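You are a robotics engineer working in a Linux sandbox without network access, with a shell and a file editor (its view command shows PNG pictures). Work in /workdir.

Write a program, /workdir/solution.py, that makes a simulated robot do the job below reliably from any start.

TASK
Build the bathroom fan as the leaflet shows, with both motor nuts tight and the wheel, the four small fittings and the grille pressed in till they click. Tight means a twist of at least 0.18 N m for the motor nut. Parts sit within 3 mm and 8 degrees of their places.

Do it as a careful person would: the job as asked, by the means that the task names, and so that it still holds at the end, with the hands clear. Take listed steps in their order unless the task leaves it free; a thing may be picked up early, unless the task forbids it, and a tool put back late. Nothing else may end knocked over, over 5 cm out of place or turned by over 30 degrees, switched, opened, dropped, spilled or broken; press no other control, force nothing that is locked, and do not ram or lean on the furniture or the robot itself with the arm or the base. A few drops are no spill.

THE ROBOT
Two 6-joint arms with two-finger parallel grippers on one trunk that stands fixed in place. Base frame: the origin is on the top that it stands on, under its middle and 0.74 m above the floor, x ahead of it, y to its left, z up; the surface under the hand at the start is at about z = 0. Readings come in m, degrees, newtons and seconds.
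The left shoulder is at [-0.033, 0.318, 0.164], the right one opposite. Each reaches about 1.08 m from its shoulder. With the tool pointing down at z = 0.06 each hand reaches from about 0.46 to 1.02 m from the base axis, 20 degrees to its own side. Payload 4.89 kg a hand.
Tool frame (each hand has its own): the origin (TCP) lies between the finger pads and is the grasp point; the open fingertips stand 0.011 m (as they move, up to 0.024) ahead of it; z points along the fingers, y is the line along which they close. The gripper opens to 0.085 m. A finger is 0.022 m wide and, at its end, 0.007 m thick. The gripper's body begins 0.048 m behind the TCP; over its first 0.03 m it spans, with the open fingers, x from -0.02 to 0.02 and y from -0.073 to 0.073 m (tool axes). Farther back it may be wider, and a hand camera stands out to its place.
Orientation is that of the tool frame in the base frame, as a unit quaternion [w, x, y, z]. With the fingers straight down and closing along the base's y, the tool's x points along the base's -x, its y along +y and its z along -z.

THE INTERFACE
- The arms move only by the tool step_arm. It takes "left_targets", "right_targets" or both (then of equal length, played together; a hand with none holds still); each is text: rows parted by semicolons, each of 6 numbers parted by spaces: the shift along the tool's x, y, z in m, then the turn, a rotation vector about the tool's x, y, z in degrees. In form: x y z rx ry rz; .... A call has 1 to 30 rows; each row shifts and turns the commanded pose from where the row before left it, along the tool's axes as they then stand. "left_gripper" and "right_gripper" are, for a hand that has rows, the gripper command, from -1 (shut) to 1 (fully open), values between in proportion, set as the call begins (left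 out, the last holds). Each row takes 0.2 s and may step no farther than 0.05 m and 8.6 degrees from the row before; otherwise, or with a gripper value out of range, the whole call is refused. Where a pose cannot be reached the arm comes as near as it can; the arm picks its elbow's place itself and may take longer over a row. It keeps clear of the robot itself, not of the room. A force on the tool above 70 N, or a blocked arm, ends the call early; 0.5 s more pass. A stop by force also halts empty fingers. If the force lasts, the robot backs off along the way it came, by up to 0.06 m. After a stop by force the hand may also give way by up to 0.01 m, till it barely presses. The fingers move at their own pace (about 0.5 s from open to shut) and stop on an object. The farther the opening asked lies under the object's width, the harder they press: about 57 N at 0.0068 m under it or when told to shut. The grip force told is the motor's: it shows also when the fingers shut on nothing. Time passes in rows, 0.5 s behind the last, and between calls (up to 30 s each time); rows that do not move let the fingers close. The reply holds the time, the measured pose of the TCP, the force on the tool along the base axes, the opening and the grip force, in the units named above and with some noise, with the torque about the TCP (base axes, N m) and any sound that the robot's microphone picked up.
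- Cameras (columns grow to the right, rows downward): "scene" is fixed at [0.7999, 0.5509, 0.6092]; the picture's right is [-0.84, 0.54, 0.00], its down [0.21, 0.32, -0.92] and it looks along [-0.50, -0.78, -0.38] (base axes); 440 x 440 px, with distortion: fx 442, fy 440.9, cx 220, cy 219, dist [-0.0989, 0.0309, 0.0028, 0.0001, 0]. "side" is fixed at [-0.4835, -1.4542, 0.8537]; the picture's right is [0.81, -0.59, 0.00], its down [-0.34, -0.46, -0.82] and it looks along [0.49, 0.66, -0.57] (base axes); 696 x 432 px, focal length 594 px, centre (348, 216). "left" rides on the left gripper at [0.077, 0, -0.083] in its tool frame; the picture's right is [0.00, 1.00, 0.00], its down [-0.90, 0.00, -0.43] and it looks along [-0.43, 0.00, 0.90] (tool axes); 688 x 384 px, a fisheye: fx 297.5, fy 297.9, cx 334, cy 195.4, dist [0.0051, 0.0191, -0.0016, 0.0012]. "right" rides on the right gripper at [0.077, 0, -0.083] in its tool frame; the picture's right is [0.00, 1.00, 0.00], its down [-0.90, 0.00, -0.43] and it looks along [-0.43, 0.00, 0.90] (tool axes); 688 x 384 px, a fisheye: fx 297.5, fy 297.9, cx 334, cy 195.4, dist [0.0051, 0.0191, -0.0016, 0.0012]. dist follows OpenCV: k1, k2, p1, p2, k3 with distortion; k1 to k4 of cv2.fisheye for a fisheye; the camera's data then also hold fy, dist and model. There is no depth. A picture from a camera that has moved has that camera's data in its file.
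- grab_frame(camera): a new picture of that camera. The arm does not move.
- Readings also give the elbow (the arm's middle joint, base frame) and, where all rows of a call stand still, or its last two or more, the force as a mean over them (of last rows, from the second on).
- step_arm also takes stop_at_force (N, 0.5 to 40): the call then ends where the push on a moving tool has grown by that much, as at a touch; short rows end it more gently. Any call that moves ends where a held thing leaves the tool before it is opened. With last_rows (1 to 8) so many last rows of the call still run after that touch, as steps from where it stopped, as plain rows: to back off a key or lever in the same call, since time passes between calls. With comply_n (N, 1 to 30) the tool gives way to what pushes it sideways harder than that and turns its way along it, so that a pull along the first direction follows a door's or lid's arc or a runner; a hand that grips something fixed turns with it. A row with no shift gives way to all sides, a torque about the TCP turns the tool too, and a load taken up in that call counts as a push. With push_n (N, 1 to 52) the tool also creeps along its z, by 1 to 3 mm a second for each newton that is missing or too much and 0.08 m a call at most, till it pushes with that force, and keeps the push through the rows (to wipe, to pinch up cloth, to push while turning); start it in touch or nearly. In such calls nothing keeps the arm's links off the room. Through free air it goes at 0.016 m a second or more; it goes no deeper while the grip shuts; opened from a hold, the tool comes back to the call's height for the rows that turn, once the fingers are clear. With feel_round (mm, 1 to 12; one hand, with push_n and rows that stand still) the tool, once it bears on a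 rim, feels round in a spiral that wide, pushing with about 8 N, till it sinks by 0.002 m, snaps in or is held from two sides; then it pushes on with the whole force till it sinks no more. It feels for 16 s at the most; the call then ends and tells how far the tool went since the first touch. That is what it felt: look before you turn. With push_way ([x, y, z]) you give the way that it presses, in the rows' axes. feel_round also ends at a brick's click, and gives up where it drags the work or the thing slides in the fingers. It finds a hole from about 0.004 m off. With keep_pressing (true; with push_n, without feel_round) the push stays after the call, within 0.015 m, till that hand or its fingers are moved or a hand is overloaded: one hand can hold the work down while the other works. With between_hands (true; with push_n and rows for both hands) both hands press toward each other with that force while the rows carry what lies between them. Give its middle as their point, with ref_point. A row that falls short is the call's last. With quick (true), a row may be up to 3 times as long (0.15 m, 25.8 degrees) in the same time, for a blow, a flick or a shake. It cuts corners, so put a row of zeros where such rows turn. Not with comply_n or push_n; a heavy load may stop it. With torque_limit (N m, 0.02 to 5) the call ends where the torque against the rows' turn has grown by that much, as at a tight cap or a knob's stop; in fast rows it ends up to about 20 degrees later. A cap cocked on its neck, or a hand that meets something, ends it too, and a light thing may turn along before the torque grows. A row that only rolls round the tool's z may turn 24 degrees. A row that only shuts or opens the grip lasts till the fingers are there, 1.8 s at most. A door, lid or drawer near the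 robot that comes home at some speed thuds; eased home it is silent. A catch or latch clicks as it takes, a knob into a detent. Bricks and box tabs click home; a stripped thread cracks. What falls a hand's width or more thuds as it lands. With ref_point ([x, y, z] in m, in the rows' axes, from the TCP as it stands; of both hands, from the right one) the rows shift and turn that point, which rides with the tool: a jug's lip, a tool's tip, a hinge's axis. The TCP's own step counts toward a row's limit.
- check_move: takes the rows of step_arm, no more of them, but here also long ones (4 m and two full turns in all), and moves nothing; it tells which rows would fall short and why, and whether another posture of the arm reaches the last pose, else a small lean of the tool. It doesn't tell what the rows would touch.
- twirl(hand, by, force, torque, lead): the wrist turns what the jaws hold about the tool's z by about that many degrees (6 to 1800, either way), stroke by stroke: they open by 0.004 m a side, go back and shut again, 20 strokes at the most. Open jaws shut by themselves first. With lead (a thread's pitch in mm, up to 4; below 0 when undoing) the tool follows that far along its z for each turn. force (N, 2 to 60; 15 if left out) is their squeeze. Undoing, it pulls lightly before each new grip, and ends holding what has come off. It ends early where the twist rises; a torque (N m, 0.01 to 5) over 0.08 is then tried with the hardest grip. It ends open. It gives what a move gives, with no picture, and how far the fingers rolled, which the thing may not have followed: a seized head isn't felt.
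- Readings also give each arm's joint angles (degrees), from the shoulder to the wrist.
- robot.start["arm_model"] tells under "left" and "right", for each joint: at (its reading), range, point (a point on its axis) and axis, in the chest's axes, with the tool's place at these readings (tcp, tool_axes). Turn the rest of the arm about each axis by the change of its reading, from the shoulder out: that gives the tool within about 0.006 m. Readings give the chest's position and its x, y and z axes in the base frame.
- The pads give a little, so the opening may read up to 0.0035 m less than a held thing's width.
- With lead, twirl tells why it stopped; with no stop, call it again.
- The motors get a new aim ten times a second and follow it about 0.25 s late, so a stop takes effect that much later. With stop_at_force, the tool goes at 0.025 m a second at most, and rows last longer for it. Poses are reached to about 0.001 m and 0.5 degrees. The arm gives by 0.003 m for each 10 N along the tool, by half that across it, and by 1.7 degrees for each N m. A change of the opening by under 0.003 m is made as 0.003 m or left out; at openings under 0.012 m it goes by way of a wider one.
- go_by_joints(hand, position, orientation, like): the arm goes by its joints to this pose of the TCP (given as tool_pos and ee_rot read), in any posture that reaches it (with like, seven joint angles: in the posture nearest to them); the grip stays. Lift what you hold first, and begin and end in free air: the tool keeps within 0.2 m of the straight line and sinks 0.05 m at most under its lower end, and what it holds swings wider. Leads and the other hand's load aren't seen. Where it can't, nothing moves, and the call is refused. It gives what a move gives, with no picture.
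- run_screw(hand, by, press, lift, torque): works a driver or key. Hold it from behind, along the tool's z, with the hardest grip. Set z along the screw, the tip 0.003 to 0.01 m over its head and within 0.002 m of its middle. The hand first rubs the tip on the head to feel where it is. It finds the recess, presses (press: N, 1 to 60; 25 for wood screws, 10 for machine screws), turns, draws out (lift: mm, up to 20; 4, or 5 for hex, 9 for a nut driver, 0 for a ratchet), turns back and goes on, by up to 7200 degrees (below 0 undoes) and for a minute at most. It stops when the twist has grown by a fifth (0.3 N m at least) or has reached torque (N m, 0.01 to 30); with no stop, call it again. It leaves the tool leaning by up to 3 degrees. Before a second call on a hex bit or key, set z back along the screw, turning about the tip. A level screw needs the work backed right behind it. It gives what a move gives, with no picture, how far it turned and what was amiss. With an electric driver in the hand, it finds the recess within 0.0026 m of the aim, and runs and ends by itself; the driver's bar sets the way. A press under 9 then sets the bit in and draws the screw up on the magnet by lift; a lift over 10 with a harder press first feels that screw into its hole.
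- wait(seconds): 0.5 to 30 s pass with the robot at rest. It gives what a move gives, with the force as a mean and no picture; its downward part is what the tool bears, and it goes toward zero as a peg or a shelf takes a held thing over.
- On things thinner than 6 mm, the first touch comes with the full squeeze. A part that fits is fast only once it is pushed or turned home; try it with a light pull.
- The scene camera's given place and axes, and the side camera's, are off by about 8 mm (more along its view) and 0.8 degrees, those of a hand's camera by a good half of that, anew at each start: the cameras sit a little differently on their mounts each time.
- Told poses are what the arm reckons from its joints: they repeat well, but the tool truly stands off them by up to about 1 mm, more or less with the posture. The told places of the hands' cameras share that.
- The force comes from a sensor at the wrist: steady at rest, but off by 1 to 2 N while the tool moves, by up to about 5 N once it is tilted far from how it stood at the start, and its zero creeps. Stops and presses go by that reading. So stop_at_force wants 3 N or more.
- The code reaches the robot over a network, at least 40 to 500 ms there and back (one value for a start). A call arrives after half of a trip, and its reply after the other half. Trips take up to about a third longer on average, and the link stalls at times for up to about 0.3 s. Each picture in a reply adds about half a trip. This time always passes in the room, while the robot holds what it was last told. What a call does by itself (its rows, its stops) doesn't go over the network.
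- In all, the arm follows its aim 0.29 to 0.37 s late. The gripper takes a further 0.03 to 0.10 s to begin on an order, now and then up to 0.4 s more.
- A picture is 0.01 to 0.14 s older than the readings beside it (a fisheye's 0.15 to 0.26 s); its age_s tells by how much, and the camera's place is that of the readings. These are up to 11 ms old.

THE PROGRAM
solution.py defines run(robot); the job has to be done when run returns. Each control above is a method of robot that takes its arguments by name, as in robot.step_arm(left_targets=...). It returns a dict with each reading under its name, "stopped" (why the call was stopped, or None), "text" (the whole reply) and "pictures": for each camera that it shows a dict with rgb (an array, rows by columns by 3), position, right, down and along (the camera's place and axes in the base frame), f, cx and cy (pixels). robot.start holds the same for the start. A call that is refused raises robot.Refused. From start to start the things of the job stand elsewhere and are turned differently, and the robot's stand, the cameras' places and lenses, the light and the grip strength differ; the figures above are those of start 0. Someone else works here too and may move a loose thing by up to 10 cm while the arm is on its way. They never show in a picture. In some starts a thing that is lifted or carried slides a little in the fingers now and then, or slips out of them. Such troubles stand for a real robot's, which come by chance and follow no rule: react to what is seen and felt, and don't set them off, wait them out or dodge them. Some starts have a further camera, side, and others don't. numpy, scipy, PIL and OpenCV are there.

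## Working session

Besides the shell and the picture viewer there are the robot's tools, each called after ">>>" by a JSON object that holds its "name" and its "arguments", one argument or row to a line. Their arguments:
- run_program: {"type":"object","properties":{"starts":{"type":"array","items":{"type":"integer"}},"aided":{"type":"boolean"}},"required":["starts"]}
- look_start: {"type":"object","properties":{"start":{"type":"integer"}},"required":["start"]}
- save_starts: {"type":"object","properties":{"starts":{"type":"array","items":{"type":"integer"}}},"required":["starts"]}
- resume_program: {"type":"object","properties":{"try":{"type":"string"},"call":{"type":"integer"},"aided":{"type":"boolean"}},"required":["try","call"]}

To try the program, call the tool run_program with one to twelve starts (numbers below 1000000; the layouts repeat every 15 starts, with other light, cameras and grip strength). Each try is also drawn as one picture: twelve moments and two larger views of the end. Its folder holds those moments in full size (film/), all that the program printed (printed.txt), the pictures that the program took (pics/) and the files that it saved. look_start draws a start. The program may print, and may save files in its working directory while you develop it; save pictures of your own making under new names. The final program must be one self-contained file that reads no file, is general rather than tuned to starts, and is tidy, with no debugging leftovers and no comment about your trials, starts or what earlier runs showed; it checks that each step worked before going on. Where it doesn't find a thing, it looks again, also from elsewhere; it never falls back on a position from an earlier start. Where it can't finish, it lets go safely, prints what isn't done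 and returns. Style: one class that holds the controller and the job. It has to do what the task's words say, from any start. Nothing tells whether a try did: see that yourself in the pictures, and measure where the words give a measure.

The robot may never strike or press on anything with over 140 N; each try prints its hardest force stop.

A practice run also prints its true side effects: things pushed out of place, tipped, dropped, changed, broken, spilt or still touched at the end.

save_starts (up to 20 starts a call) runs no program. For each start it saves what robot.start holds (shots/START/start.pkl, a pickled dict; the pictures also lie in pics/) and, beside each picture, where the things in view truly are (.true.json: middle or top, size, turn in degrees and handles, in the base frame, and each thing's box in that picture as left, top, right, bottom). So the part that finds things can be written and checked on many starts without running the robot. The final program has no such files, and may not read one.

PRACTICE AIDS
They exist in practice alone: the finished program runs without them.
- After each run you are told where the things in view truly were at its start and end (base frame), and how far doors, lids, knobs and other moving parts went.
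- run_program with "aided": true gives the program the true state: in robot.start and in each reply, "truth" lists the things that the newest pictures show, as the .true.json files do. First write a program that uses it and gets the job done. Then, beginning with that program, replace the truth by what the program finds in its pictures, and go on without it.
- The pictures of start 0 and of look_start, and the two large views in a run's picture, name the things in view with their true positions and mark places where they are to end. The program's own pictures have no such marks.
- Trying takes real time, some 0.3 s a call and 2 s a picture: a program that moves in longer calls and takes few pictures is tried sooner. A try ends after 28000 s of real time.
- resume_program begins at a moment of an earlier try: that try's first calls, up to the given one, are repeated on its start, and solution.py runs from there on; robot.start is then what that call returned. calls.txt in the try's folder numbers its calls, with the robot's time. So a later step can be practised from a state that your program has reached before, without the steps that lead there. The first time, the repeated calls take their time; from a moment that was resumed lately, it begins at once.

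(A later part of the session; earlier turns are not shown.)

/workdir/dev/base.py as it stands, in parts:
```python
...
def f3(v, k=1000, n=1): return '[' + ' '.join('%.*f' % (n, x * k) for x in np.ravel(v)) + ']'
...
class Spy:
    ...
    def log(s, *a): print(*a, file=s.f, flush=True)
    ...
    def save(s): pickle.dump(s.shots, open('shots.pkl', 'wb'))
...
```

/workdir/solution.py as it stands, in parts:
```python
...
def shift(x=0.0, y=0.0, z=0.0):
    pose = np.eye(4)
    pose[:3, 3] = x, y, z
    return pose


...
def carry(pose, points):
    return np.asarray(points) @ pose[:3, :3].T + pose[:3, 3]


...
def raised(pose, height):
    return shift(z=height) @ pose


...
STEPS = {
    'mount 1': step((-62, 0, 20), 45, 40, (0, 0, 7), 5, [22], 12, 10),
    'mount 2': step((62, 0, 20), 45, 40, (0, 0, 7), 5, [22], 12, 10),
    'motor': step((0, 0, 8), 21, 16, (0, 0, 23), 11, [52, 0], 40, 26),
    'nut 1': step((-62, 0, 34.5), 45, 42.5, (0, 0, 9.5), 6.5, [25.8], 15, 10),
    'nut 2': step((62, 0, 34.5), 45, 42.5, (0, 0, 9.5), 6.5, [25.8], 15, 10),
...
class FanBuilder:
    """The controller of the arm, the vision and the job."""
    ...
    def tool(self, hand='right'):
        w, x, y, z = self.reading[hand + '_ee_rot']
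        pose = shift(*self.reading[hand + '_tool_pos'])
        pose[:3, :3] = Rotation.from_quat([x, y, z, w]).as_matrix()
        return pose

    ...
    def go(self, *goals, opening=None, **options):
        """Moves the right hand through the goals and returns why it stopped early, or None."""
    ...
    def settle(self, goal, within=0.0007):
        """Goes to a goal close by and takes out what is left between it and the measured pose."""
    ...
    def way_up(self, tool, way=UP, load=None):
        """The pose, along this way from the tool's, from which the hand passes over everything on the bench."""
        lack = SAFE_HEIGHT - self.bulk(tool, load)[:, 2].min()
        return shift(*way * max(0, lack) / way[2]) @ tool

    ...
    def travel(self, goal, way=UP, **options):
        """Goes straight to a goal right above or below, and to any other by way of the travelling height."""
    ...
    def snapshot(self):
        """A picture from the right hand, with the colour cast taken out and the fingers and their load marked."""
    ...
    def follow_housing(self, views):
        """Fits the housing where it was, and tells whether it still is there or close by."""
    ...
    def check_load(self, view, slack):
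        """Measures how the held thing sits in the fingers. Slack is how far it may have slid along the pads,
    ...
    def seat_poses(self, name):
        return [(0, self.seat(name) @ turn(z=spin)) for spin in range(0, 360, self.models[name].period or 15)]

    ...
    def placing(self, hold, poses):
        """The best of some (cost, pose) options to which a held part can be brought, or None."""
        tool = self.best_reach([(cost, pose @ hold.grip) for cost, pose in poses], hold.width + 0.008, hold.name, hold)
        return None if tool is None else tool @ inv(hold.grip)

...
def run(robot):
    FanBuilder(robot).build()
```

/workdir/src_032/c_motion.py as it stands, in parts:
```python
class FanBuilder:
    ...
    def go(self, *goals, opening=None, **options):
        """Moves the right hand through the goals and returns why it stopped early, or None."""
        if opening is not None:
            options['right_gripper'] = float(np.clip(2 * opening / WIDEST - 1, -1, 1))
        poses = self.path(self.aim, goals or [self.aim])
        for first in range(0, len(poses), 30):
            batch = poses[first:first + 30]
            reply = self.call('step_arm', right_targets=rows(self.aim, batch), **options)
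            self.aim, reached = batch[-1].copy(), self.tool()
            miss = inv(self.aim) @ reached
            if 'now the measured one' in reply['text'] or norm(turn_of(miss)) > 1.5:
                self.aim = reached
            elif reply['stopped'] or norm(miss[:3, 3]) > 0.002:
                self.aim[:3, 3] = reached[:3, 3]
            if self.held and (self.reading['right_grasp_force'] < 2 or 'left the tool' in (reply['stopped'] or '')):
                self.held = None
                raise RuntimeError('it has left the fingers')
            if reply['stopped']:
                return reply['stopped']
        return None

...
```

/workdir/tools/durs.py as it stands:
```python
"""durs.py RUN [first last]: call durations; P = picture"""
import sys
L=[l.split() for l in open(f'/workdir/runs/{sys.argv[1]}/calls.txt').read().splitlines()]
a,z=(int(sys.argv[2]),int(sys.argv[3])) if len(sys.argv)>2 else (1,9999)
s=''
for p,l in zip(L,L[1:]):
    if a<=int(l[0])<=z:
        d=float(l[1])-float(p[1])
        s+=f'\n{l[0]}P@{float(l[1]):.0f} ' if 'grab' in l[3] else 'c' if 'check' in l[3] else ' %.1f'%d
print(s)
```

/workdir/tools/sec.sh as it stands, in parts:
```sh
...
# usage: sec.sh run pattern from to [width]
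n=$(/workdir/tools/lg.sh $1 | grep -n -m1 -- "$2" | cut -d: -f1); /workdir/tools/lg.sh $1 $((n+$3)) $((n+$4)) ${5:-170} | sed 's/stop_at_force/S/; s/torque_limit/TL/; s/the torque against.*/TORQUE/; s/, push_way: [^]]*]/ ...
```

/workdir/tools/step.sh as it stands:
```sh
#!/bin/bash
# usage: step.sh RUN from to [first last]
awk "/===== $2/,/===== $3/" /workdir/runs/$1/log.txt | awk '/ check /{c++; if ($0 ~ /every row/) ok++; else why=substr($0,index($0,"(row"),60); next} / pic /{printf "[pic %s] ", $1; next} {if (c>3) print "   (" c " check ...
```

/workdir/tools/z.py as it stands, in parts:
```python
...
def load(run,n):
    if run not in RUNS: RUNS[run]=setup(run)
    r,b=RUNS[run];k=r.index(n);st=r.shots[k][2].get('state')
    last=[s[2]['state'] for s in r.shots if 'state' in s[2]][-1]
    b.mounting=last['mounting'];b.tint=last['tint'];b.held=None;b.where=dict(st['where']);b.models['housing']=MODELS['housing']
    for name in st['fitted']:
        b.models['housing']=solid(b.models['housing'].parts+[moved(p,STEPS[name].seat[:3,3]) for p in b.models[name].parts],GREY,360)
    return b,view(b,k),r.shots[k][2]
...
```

```bash
cd /workdir && for r in 031_start63 031_start78 025_start45 025_start49 031_start83 031_start87; do echo "#### $r"; tools/step.sh $r collar grille | tac | sed -n '/>> left/,/>> load/p' | tac | tail -12 | sed 's/push_way: [^]]*\]//; s/stopped in row [0-9]* (right hand)://; s/ R x[0-9]*//' | cut -c1-170; done
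```

```text
#### 031_start63
   >> load 0.6766 [446.1 -551.2 108.1] tilt 1 yaw 22.7 slid [3.0 0.4 3.6] | err [1.1 -0.2 0.1] tilt 3 yaw 23.0
   >> housing 0.7335 [330.6 -599.5 41.0] tilt 0 yaw 22.2 | err [0.6 -0.5 0.0] tilt 0 yaw 22.0
486 t925  [449.8 -550.9 166.7] yaw -157.9  F [-0.6 0.7 -0.3] g 8.1/54
487 t926 {stop_at_force: 3} [442.8 -553.8 166.6] yaw -157.7  F [0.2 1.0 -0.7] g 8.1/54
488 t927  [444.2 -553.4 166.2] yaw -157.7  F [0.0 0.7 -0.6] g 8.1/54
489 t930 {stop_at_force: 5} [444.0 -553.5 144.7] yaw -157.7  F [0.8 0.0 -6.8] g 8.1/53  TOUCH
490 t931 {push_n: 9, } [444.5 -553.1 138.3] yaw -157.7  F [3.0 1.9 0.0] g 8.1/54
491 t956 {push_n: 20, , feel_round: 4} [446.4 -552.4 102.1] yaw -158.6 z[-0.02 -0.00 -1.00] F [-3.2 8.6 10.5] g 8.1/54 the right tool wen
   >> left -0.001288 
#### 031_start78
[pic 493]    >> load 0.7767 [440.7 -548.3 111.7] tilt 0 yaw 23.6 slid [-1.0 -2.1 0.2] | err [-0.3 1.7 0.7] tilt 0 yaw 24.0
   >> housing 0.9267 [330.9 -598.1 41.0] tilt 0 yaw 23.7 | err [-0.1 0.9 0.0] tilt 0 yaw 24.0
494 t886  [448.6 -545.5 163.6] yaw -156.5  F [-0.5 -0.6 0.1] g 8.0/61
495 t888 {stop_at_force: 3} [443.8 -547.3 163.3] yaw -156.5  F [0.9 -0.4 0.2] g 8.0/61  TOUCH
496 t889  [444.2 -546.5 163.5] yaw -156.5  F [0.1 -0.6 -0.5] g 8.0/61
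497 t890 {stop_at_force: 5} [444.3 -546.8 158.3] yaw -156.5  F [0.4 -1.2 0.9] g 8.0/61  TOUCH
498 t892 {push_n: 9, } [444.7 -547.2 158.0] yaw -156.5  F [0.6 -1.2 7.5] g 8.0/60
499 t903 {push_n: 20, , feel_round: 4} [447.6 -550.5 101.3] yaw -156.9  F [-0.8 -0.2 1.2] g 8.0/61 the right tool went since the first to
   >> left 0.0009187 
#### 025_start45
   >> load 0.5762 [354.8 -692.2 112.7] tilt 1 yaw -86.9 slid [-0.5 0.6 -1.2] | err [-1.2 -0.2 -2.3] tilt 1 yaw -87.0
   >> housing 0.8036 [348.2 -569.1 41.0] tilt 0 yaw -86.7 | err [0.2 -0.1 0.0] tilt 0 yaw -87.0
624 t968  [356.9 -697.8 166.4] yaw -266.7  F [-0.2 -0.6 -0.6] g 8.0/56
625 t969  [355.9 -697.4 166.1] yaw -266.2  F [-0.3 -0.5 -0.4] g 8.0/55
626 t970 {stop_at_force: 3} [355.0 -690.8 166.9] yaw -266.5 z[0.00 -0.02 -1.00] F [0.3 -2.8 -0.5] g 8.0/56
627 t971  [355.1 -691.3 166.8] yaw -266.5 z[0.00 -0.02 -1.00] F [-0.3 -1.8 -0.4] g 8.0/55
628 t974 {stop_at_force: 5} [355.3 -692.1 129.8] yaw -266.5  F [-1.0 -2.9 -1.2] g 8.0/56  TOUCH
629 t975 {push_n: 9, } [355.6 -691.8 122.9] yaw -266.6 z[-0.00 -0.02 -1.00] F [-1.2 -4.0 1.0] g 8.0/56
630 t997 {push_n: 20, , feel_round: 4} [358.6 -689.7 100.0] yaw -263.0  F [0.5 0.5 6.7] g 8.0/56 the right tool went since the first t
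   >> left -0.003233 
#### 025_start49
536 t940  [184.7 -549.0 167.1] yaw -192.5 z[-0.09 0.02 -1.00] F [-1.5 0.4 -0.5] g 7.9/45
537 t942 {stop_at_force: 5} [184.1 -549.6 138.0] yaw -192.5 z[-0.09 0.02 -1.00] F [-1.2 -1.2 -0.2] g 7.9/45 right hand out of reach, approached as far as the arm can: row
538 t943 {push_n: 9, } [184.1 -549.6 138.0] yaw -192.5 z[-0.09 0.02 -1.00] F [-1.2 -1.1 -0.4] g 7.9/45 right hand out of reach, approached
539 t956 {push_n: 20, , feel_round: 4} [184.4 -549.5 133.4] yaw -192.5 z[-0.09 0.02 -1.00] F [-1.1 -0.3 0.2] g 7.9/45 right hand out of re
   >> left 0.02764 
[pic 588]    >> load 0.9062 [184.8 -548.7 111.5] tilt 0 yaw 167.6 slid [0.3 -1.7 0.2] | err [0.8 0.3 0.5] tilt 1 yaw 168.0
   >> housing 0.8765 [304.9 -577.0 41.0] tilt 0 yaw 167.4 | err [0.9 -0.0 0.0] tilt 0 yaw 167.0
589 t1022  [180.9 -548.7 165.5] yaw -192.4 z[-0.16 0.04 -0.99] F [-0.3 0.0 -0.2] g 7.9/44
590 t1024 {stop_at_force: 3} [186.9 -549.7 165.1] yaw -192.8 z[-0.17 0.04 -0.99] F [-1.1 -0.2 -0.6] g 7.9/45  TOUCH
591 t1025  [185.9 -548.8 166.0] yaw -192.8 z[-0.17 0.04 -0.99] F [-0.7 -0.3 -0.7] g 7.9/45
592 t1028 {stop_at_force: 5} [186.1 -550.0 103.8] yaw -192.8 z[-0.17 0.04 -0.99] F [-0.4 -1.4 0.9] g 7.9/45  TOUCH
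   >> left 0.001061 
#### 031_start83
[pic 470]    >> load 0.9522 [312.7 -513.2 112.7] tilt 0 yaw 91.9 slid [0.5 0.8 0.2] | err [-0.3 -1.2 0.7] tilt 0 yaw 92.0
   >> housing 0.7999 [318.2 -634.6 41.0] tilt 0 yaw 92.4 | err [0.2 -0.6 0.0] tilt 0 yaw 92.0
471 t801  [313.0 -503.3 162.4] yaw -267.4  F [-0.4 -1.4 -0.3] g 8.1/47
472 t802  [313.1 -503.4 162.5] yaw -267.4  F [-0.7 -1.2 0.0] g 8.1/48
473 t803  [312.0 -503.7 162.9] yaw -267.4  F [-0.4 -1.1 -0.5] g 8.1/48
474 t804 {stop_at_force: 3} [312.0 -509.1 162.5] yaw -267.5  F [0.1 -0.3 -0.5] g 8.1/47  TOUCH
475 t805  [312.7 -508.6 163.1] yaw -267.4  F [-0.2 -1.0 -0.9] g 8.1/48
476 t809 {stop_at_force: 5} [312.5 -508.7 100.5] yaw -267.5  F [-0.3 -1.0 0.6] g 8.1/48  TOUCH
   >> left 0.0009873 
#### 031_start87
[pic 911]    >> load 0.9255 [173.5 -617.3 110.6] tilt 0 yaw -161.7 slid [-0.9 -1.6 0.1] | err [-0.5 0.7 -0.4] tilt 0 yaw -162.0
   >> housing 0.8424 [290.2 -580.4 41.0] tilt 0 yaw -161.6 | err [-0.8 0.6 0.0] tilt 0 yaw -162.0
912 t1284  [164.1 -621.1 164.9] yaw -161.4 z[0.07 0.03 -1.00] F [1.0 -0.8 -0.8] g 8.0/46
913 t1285  [165.0 -621.7 165.9] yaw -161.4 z[0.07 0.03 -1.00] F [1.0 -0.5 -0.9] g 8.0/47
914 t1286 {stop_at_force: 3} [171.3 -618.9 165.2] yaw -161.5 z[0.06 0.02 -1.00] F [-1.0 -1.5 -1.1] g 8.0/47  TOUCH
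915 t1287  [170.8 -619.5 166.1] yaw -161.4 z[0.07 0.03 -1.00] F [0.6 -0.4 -1.5] g 8.0/46
916 t1291 {stop_at_force: 5} [171.3 -619.7 103.2] yaw -161.6 z[0.07 0.02 -1.00] F [0.4 -0.3 -0.1] g 8.0/47  TOUCH
   >> left 0.0004232 
```

```bash
cd /workdir && python3 tools/durs.py 032_start102 560 690; cat tools/sheet.py | cut -c1-200; ls runs/032_start102/pics | grep png | tail -32 | tr '\n' ' '
```

```text
 1.7 1.8 1.2cc 3.5
566P@868 cc 1.8 2.8 1.2
572P@876  1.3 1.3c 3.4
577P@882  3.3
579P@886  1.3 1.0 1.4 1.0 1.3 1.6 17.0 3.3c 6.4
590P@921 c 3.2
593P@925 c 3.2
596P@928 c 3.4
599P@933 c 2.4
602P@936  3.3
604P@940  1.3 1.1 1.0 1.2 1.6 17.0 3.3c 2.8 2.1 1.6 1.1cc 1.6
620P@977 cc 1.0 1.0 2.7 1.0 1.2
628P@986  1.3 1.4c 2.2
633P@991  3.3
635P@995  1.7 1.0 1.3 1.6 17.0 3.4c 6.4
644P@1028 c 3.4
647P@1032 c 3.2
650P@1036 c 3.4
653P@1040 c 2.4
656P@1044  3.4
658P@1048  1.3 1.0 1.1 0.9 1.4 1.6 21.1 1.7c 1.0 2.4 1.0 0.9 1.5 1.7 1.0c 5.8
677P@1094 c 3.4
680P@1098 c 3.6
683P@1102 c 3.6
686P@1106 cc 6.7
690P@1115 
"""contact sheet of a run's hand pictures: sheet.py RUN first last [cols]"""
import sys,glob,json
from PIL import Image, ImageDraw
fs=[f for f in sorted(glob.glob(f'/workdir/runs/{sys.argv[1]}/pics/*right.png')) if int(sys.argv[2])<=int(f.split('/')[-1][:3])<=int(sys.argv[3])]
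C=int(sys.argv[4]) if len(sys.argv)>4 else 4;W=1600//C;H=W*384//688
im=Image.new('RGB',(C*W,H*((len(fs)+C-1)//C)))
for i,f in enumerate(fs):
    t=Image.open(f).convert('RGB').resize((W,H));p=json.load(open(f[:-3]+'json'))['position'];ImageDraw.Draw(t).text((3,3),f.split('/')[-1][:3]+' %.2f %.2f %.2f'%tuple(p),fill='yellow');im.paste(t,((i
im.save('/workdir/view/a.png')
585_right.png 591_right.png 596_right.png 598_right.png 615_right.png 621_right.png 626_right.png 628_right.png 640_right.png 643_right.png 646_right.png 649_right.png 652_right.png 654_right.png 671_right.png 679_right.png 684_right.png 686_right.png 696_right.png 699_right.png 702_right.png 705_right.png 708_right.png 710_right.png 730_right.png 733_right.png 736_right.png 739_right.png 743_right.png 749_right.png 754_right.png 756_right.png 
```

```bash
cd /workdir && python3 - <<'EOF'
from PIL import Image,ImageDraw
import json,numpy as np
im=Image.new('RGB',(1376,768))
for i,n in enumerate((598,654,686,710)):
    f=f'runs/032_start102/pics/{n}_right.png';t=Image.open(f).convert('RGB');d=json.load(open(f[:-3]+'json'))
    t=Image.fromarray((255*(np.asarray(t)/255)**.65).astype('uint8'))
    ImageDraw.Draw(t).text((3,3),f"{n} {np.round(d['position'],3)} along {np.round(d['along'],2)}",fill='yellow');im.paste(t,(i%2*688,i//2*384))
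im.save('view/a.png')
EOF
```

```text
(no output)
```

View /workdir/view/a.png

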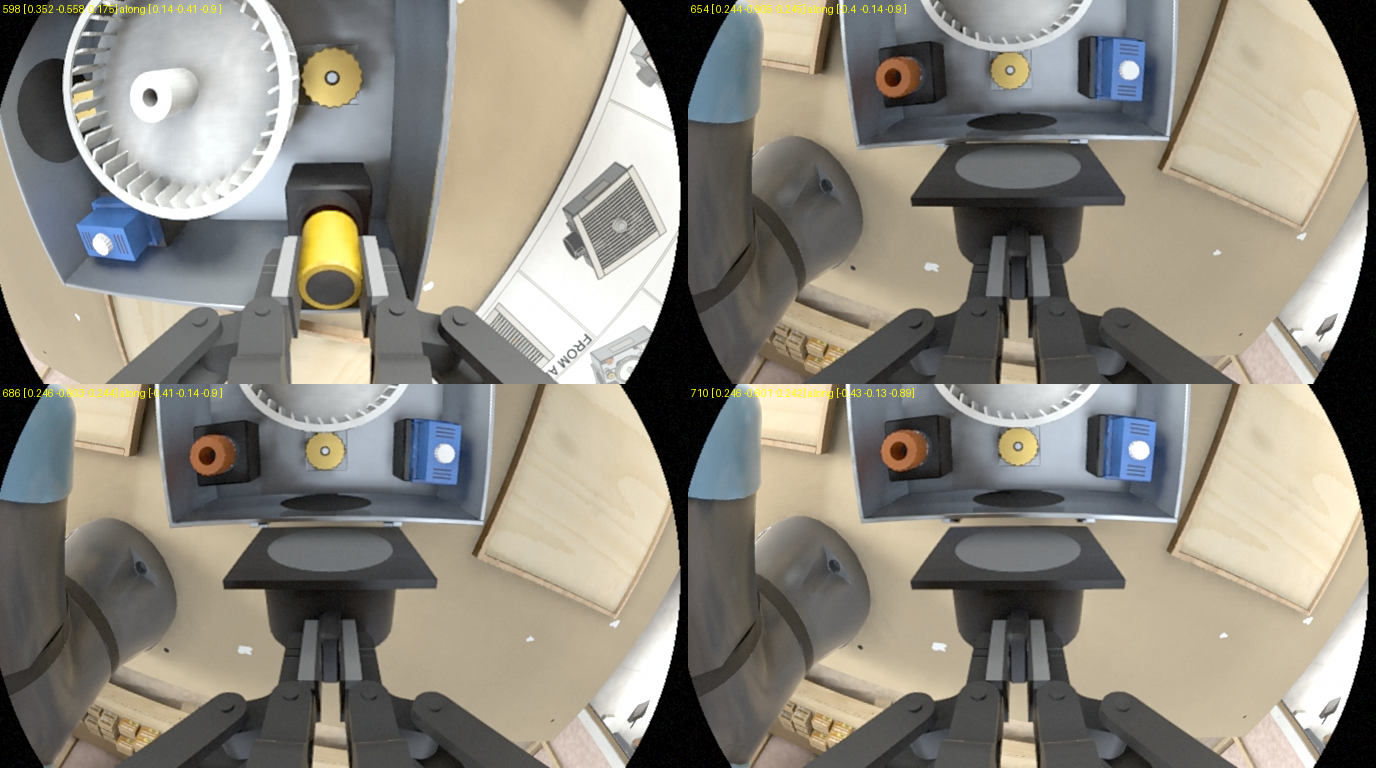

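```bash
cd /workdir
for s in 92 93 102; do echo "== $s"; python3 tools/durs.py 032_start$s 50 100 | tr '\n' '|'; echo; ls runs/032_start$s/pics | grep png | sed -n 14,26p | cut -c1-3 | tr '\n' ' '; echo; done; grep -h -B7 "mount . TROUBLE it does not sit" runs/02[3-5]*/log.txt runs/031*/log.txt | grep -v " pic \|check" | sed "s/z\[[-0. 1]* -1.00\]//; s/'right_gripper'/G/; s/'//g" | cut -c1-150 | head -40
```

```text
== 92
 1.5 1.5c 1.1 1.1 2.0 1.6 1.1cc 3.5|61P@109 cc 0.9 2.6 1.1|67P@114  1.1 5.5c 4.9|72P@126 c 3.0|75P@130 cc 1.7|79P@133 cc 0.9 2.7 1.1|85P@139  1.1 1.3c 3.6|90P@145  3.7|92P@149  1.1 1.4 1.4 0.9c 1.0 1.1 1.9|
040 048 054 056 073 080 086 090 094 101 107 109 125 
== 93
 1.6c 1.2 1.2 1.4 1.8 1.2cc 4.4|60P@118 cc 1.0 2.8 1.2|66P@128  1.2 5.6c 2.8|71P@138 c 4.8|74P@143 cc 2.4|78P@147 cc 1.0 0.9 2.8 1.9|85P@156  1.2 1.4c 3.6|90P@162  3.8|92P@167  2.6 1.7c 1.2 1.6 1.4 1.8 1.2|
040 048 055 057 074 081 087 091 095 103 109 111 125 
== 102
c 1.2 1.1 1.5 1.8 1.2cc 3.7|59P@119 cc 1.0 2.7 1.0 1.2|66P@131  1.3 5.7c 2.2|71P@141 c 5.0|74P@147 cc 2.6|78P@152 cc 1.0 1.0 2.8 1.2|85P@160  1.2 1.4c 3.6|90P@167  3.8|92P@172  1.2 1.0 1.0 2.4 1.6c 1.2 1.2|
040 048 055 057 072 080 087 091 095 103 109 111 128 
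61 t98 R x1 {G: -0.2} [126.8 -167.4 77.2] yaw 15.2 z[-0.08 -0.02 -1.00] F [-0.1 0.2 -0.2] Tz 0.00 g 34.0/0
62 t101 R x2 {stop_at_force: 6} [127.1 -167.3 26.6] yaw 15.2 z[-0.08 -0.03 -1.00] F [0.1 -0.1 0.2] Tz 0.00 g 34.0/0
63 t102 R x1  [126.6 -168.5 26.7] yaw 15.2 z[-0.08 -0.02 -1.00] F [-0.1 0.0 0.2] Tz 0.00 g 34.0/0
64 t103 R x1 {G: -0.569} [126.6 -168.4 26.7] yaw 15.2 z[-0.08 -0.03 -1.00] F [0.1 0.2 0.2] Tz 0.00 g 18.1/0
66 t104 R x1 {G: -0.2} [126.6 -168.4 26.7] yaw 15.2 z[-0.08 -0.02 -1.00] F [0.0 0.2 0.3] Tz -0.01 g 34.0/0
   >> mount 2 TROUBLE it does not sit in the fingers as it should 0 
--
63 t138 R x1 {G: -0.2} [292.2 -140.3 75.9] yaw 75.0  F [-0.7 0.1 0.9] Tz 0.00 g 34.0/0
64 t141 R x2 {stop_at_force: 6} [291.9 -141.0 24.8] yaw 75.0  F [-0.2 -0.1 1.4] Tz -0.01 g 34.0/0
65 t142 R x1 {G: -0.569} [291.9 -141.0 24.8] yaw 75.0  F [-0.4 -0.1 1.3] Tz -0.01 g 18.0/0
67 t144 R x1 {G: -0.2} [291.9 -141.0 24.7] yaw 75.0  F [-0.5 -0.2 1.2] Tz 0.00 g 34.0/0
   >> mount 1 TROUBLE it does not sit in the fingers as it should 0 
--
36 t84 R x1 {G: -0.2} [268.7 -141.2 76.7] yaw 75.0  F [-0.6 0.0 0.7] Tz 0.01 g 34.4/0
37 t85 R x1  [269.7 -141.8 76.5] yaw 75.0  F [-0.9 -0.4 0.7] Tz 0.00 g 34.4/0
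38 t88 R x2 {stop_at_force: 6} [269.9 -141.7 26.1] yaw 75.0  F [-0.4 -0.7 0.8] Tz 0.02 g 34.4/0
39 t89 R x1 {G: -0.569} [269.8 -141.8 26.1] yaw 75.0  F [-0.1 -0.3 0.6] Tz 0.02 g 18.4/0
41 t91 R x1 {G: -0.2} [269.8 -141.8 26.1] yaw 75.0  F [-0.2 -0.5 0.6] Tz 0.03 g 34.4/0
   >> mount 1 TROUBLE it does not sit in the fingers as it should 0 
```

```bash
cd /workdir && python3 - <<'EOF'
from PIL import Image,ImageDraw
import json,numpy as np
im=Image.new('RGB',(1500,560))
for i,(s,ns) in enumerate(((92,(73,80)),(93,(74,81)),(102,(72,80)))):
  for j,n in enumerate(ns):
    f=f'runs/032_start{s}/pics/{n:03d}_right.png';t=Image.open(f).convert('RGB').resize((500,280))
    ImageDraw.Draw(t).text((3,3),f"{s} {n}",fill='yellow');im.paste(t,(i*500,j*280))
im.save('view/a.png')
EOF
```

```text
(no output)
```

View /workdir/view/a.png

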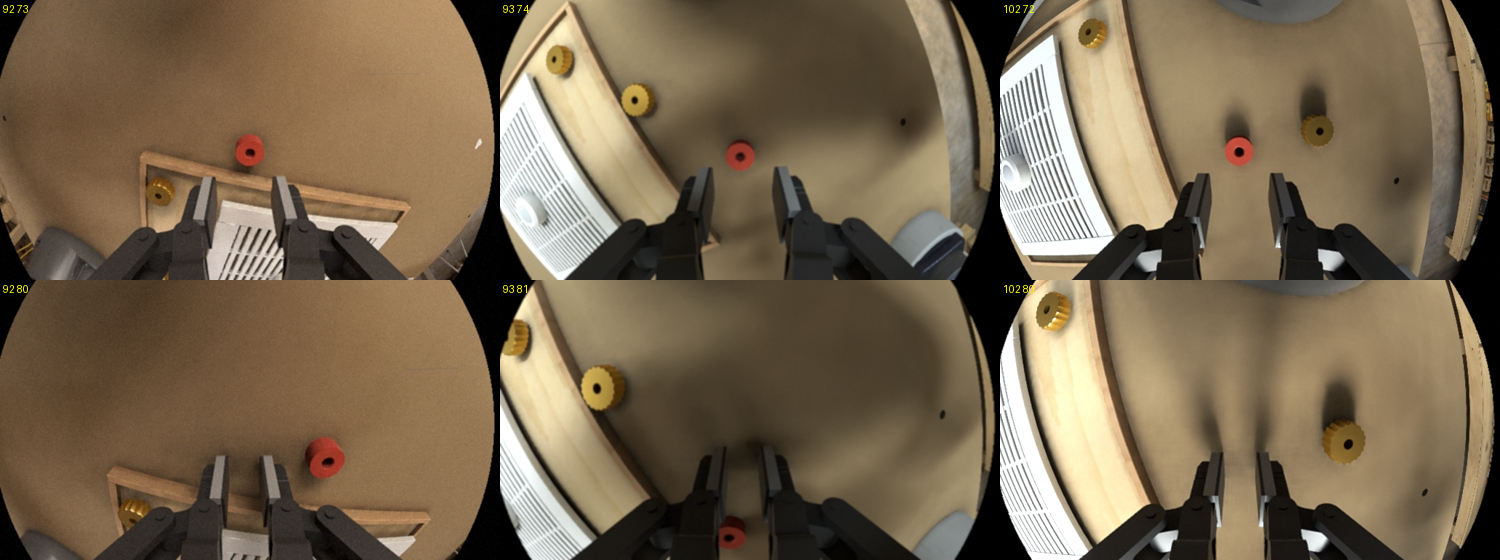

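```bash
cd /workdir; cat build.py | cut -c1-220; ls dev; cat dev/base.py 2>/dev/null | cut -c1-260 | head -40
```

```text
import sys,glob,pickle,base64,re,types
s=''.join(open(f).read() for f in sorted(glob.glob('/workdir/src/*.py')))
if len(sys.argv)>1:
    s+='\n\n'+open('/workdir/dev/base.py').read()
    for a in sys.argv[1:]:
        if a[0]=='@':
            run,n=a[1:].split(':');rep=[x[2] for x in pickle.load(open(glob.glob(f'/workdir/runs/{run}*/shots.pkl')[0],'rb')) if int(x[0])<=int(n) and 'state' in x[2]][-1]
            rep={k:v for k,v in rep.items() if k in('state','arm_model','chest position')}
            s+='\n\nSTATE=pickle.loads(__import__("base64").b64decode(%r))\n'%base64.b64encode(pickle.dumps(rep))
        else: s+='\n\n'+(open(f'/workdir/dev/{a}.py').read() if '=' not in a else a+'\n')
else:
    s=''.join(l for l in s.splitlines(True) if 'self.trace(' not in l)+'\n\ndef run(robot):\n    FanBuilder(robot).build()\n'
open('/workdir/solution.py','w').write(s)
compile(s,'solution.py','exec')
arm.py
base.py
d1.py
e1.py
j.py
m1.py
m2.py
m3.py
m4.py
m5.py
mlib.py
r1.py
r2.py
r3.py
import pickle, time, traceback, re
def f3(v, k=1000, n=1): return '[' + ' '.join('%.*f' % (n, x * k) for x in np.ravel(v)) + ']'
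def fp(T): return 'None' if T is None else f3(T[:3, 3]) + ' yaw %.1f z%s' % (yaw_of(T), f3(T[:3, 2], 1, 2))
KNOWN = re.compile(r'^(time_s|left_|right_|chest|right joints|left joints|truth|stops so far)')
class Spy:
    def __init__(s, robot):
        s.r = robot; s.start = robot.start; s.Refused = robot.Refused; s.n = 0; s.shots = []; s.last = {k: v for k, v in robot.start.items() if k not in ('pictures', 'truth')}; s.truth = robot.start.get('truth'); s.f = open('log.txt', 'w')
    def log(s, *a): print(*a, file=s.f, flush=True)
    def __getattr__(s, name):
        def f(**kw):
            r = getattr(s.r, name)(**kw); s.n += 1
            if r.get('truth'): s.truth = r['truth']
            if name == 'grab_frame':
                s.shots.append((str(s.n), r['pictures'][kw['camera']], {**s.last, **{k: v for k, v in r.items() if k != 'pictures'}}))
                s.log(s.n, 'pic', kw['camera'], list(r) if len(s.shots) == 1 else ''); return r
            if name == 'check_move':
                s.log(s.n, 'check', r['text'][:150]); return r
            s.last = {**s.last, **{k: v for k, v in r.items() if k not in ('pictures', 'truth')}}
            h = kw.get('hand') or ('left' if 'left_targets' in kw else 'right')
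            o = {k: (round(v, 3) if isinstance(v, float) else v) for k, v in kw.items() if not k.endswith('targets') and k != 'hand'}
            w, x, y, z = r[h + '_ee_rot']; T = shift(*r[h + '_tool_pos']); T[:3, :3] = Rotation.from_quat([x, y, z, w]).as_matrix()
            extra = [l.replace("the force on the tool changed by as much as was asked; the commanded pose now lies on the row\x27s line, as far along as the tool got","TOUCH") for l in r['text'].split('\n') if not KNOWN.match(l)]
            s.log(s.n, 't%.0f' % r['time_s'], h[0].upper(), name if name != 'step_arm' else 'x%d' % (kw[h + '_targets'].count(';') + 1), o or '', fp(T), 'F', f3(r[h + '_ft_force'], 1), 'Tz %.2f' % r[h + '_ft_torque'][2],
                  'g %.1f/%.0f' % (r[h + '_finger_gap'] * 1000, r[h + '_grasp_force']), *extra)
            return r
        return f
    def save(s): pickle.dump(s.shots, open('shots.pkl', 'wb'))
def run(robot):
    spy = Spy(robot)
    try: main(spy)
    except Exception:
        spy.log(traceback.format_exc()); print(traceback.format_exc()[-600:])
    finally: spy.save()
```

```bash
cd /workdir && cat > dev/peck.py <<'EOF'
ORDER=['mount 1','mount 2','motor','collar']
_insert=FanBuilder.insert
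def insert(self,name):
    if name!='collar' or getattr(self,'probed',0): return _insert(self,name)
    self.probed=1
    job,hold,r=STEPS[name],self.held,self.robot
    seat=inv(self.where['housing'])@self.placing(hold,self.seat_poses(name))
    def tool_at(height,outward=.005,aside=0): return self.where['housing']@shift(x=outward,y=aside)@raised(seat,height)@hold.grip
    def foot(): return carry(inv(self.where['housing']@seat)@self.tool()@inv(hold.grip),[-.021,0,0])+(.021,0,0)
    def force(): return np.array(self.reading['right_ft_force'])@self.where['housing'][:3,:3]
    def look():
        view=self.snapshot();self.check_load(view,(.8,2.5));self.follow_housing([view])
    self.travel(self.way_up(tool_at(0)));look()
    self.go(tool_at(job.travel+.007),stop_at_force=7);look();s=''
    for aside in (0,1.2,-1.2,2.4,-2.4,3.6,-3.6,0):
        above=tool_at(job.travel+.006,aside=aside/1000);self.go(above);self.settle(above)
        st=self.go(tool_at(job.travel+.006,-.0025,aside/1000),stop_at_force=3);w=foot()
        self.go(shift(*.001*self.where['housing'][:3,0])@self.aim)
        st2=self.go(raised(self.aim,-.016),stop_at_force=5);e=foot()
        r.log('   >> PROBE',aside,'wall',bool(st),f3(w),'end',bool(st2),f3(e),f3(force(),1))
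        s+=' y%.1f x%.1f%s>%.1f %s%.0f |'%(e[1]*1000,w[0]*1000,'' if st else '!',e[0]*1000,'IN' if e[2]<job.travel-.005 else 'no',(e[2]-job.travel)*1000)
        self.go(raised(self.aim,above[2,3]-self.aim[2,3]))
    r.log('   >> PROBES',s)
    self.go(tool_at(job.travel+.007));look()
    return _insert(self,name)
FanBuilder.insert=insert
EOF
python3 build.py j peck && tail -32 solution.py | head -3
```

```text
        for n in ORDER:
            if not b.install(n) and b.held: b.set_down()
        print('not fitted:',[n for n in STEPS if n not in b.fitted])
```

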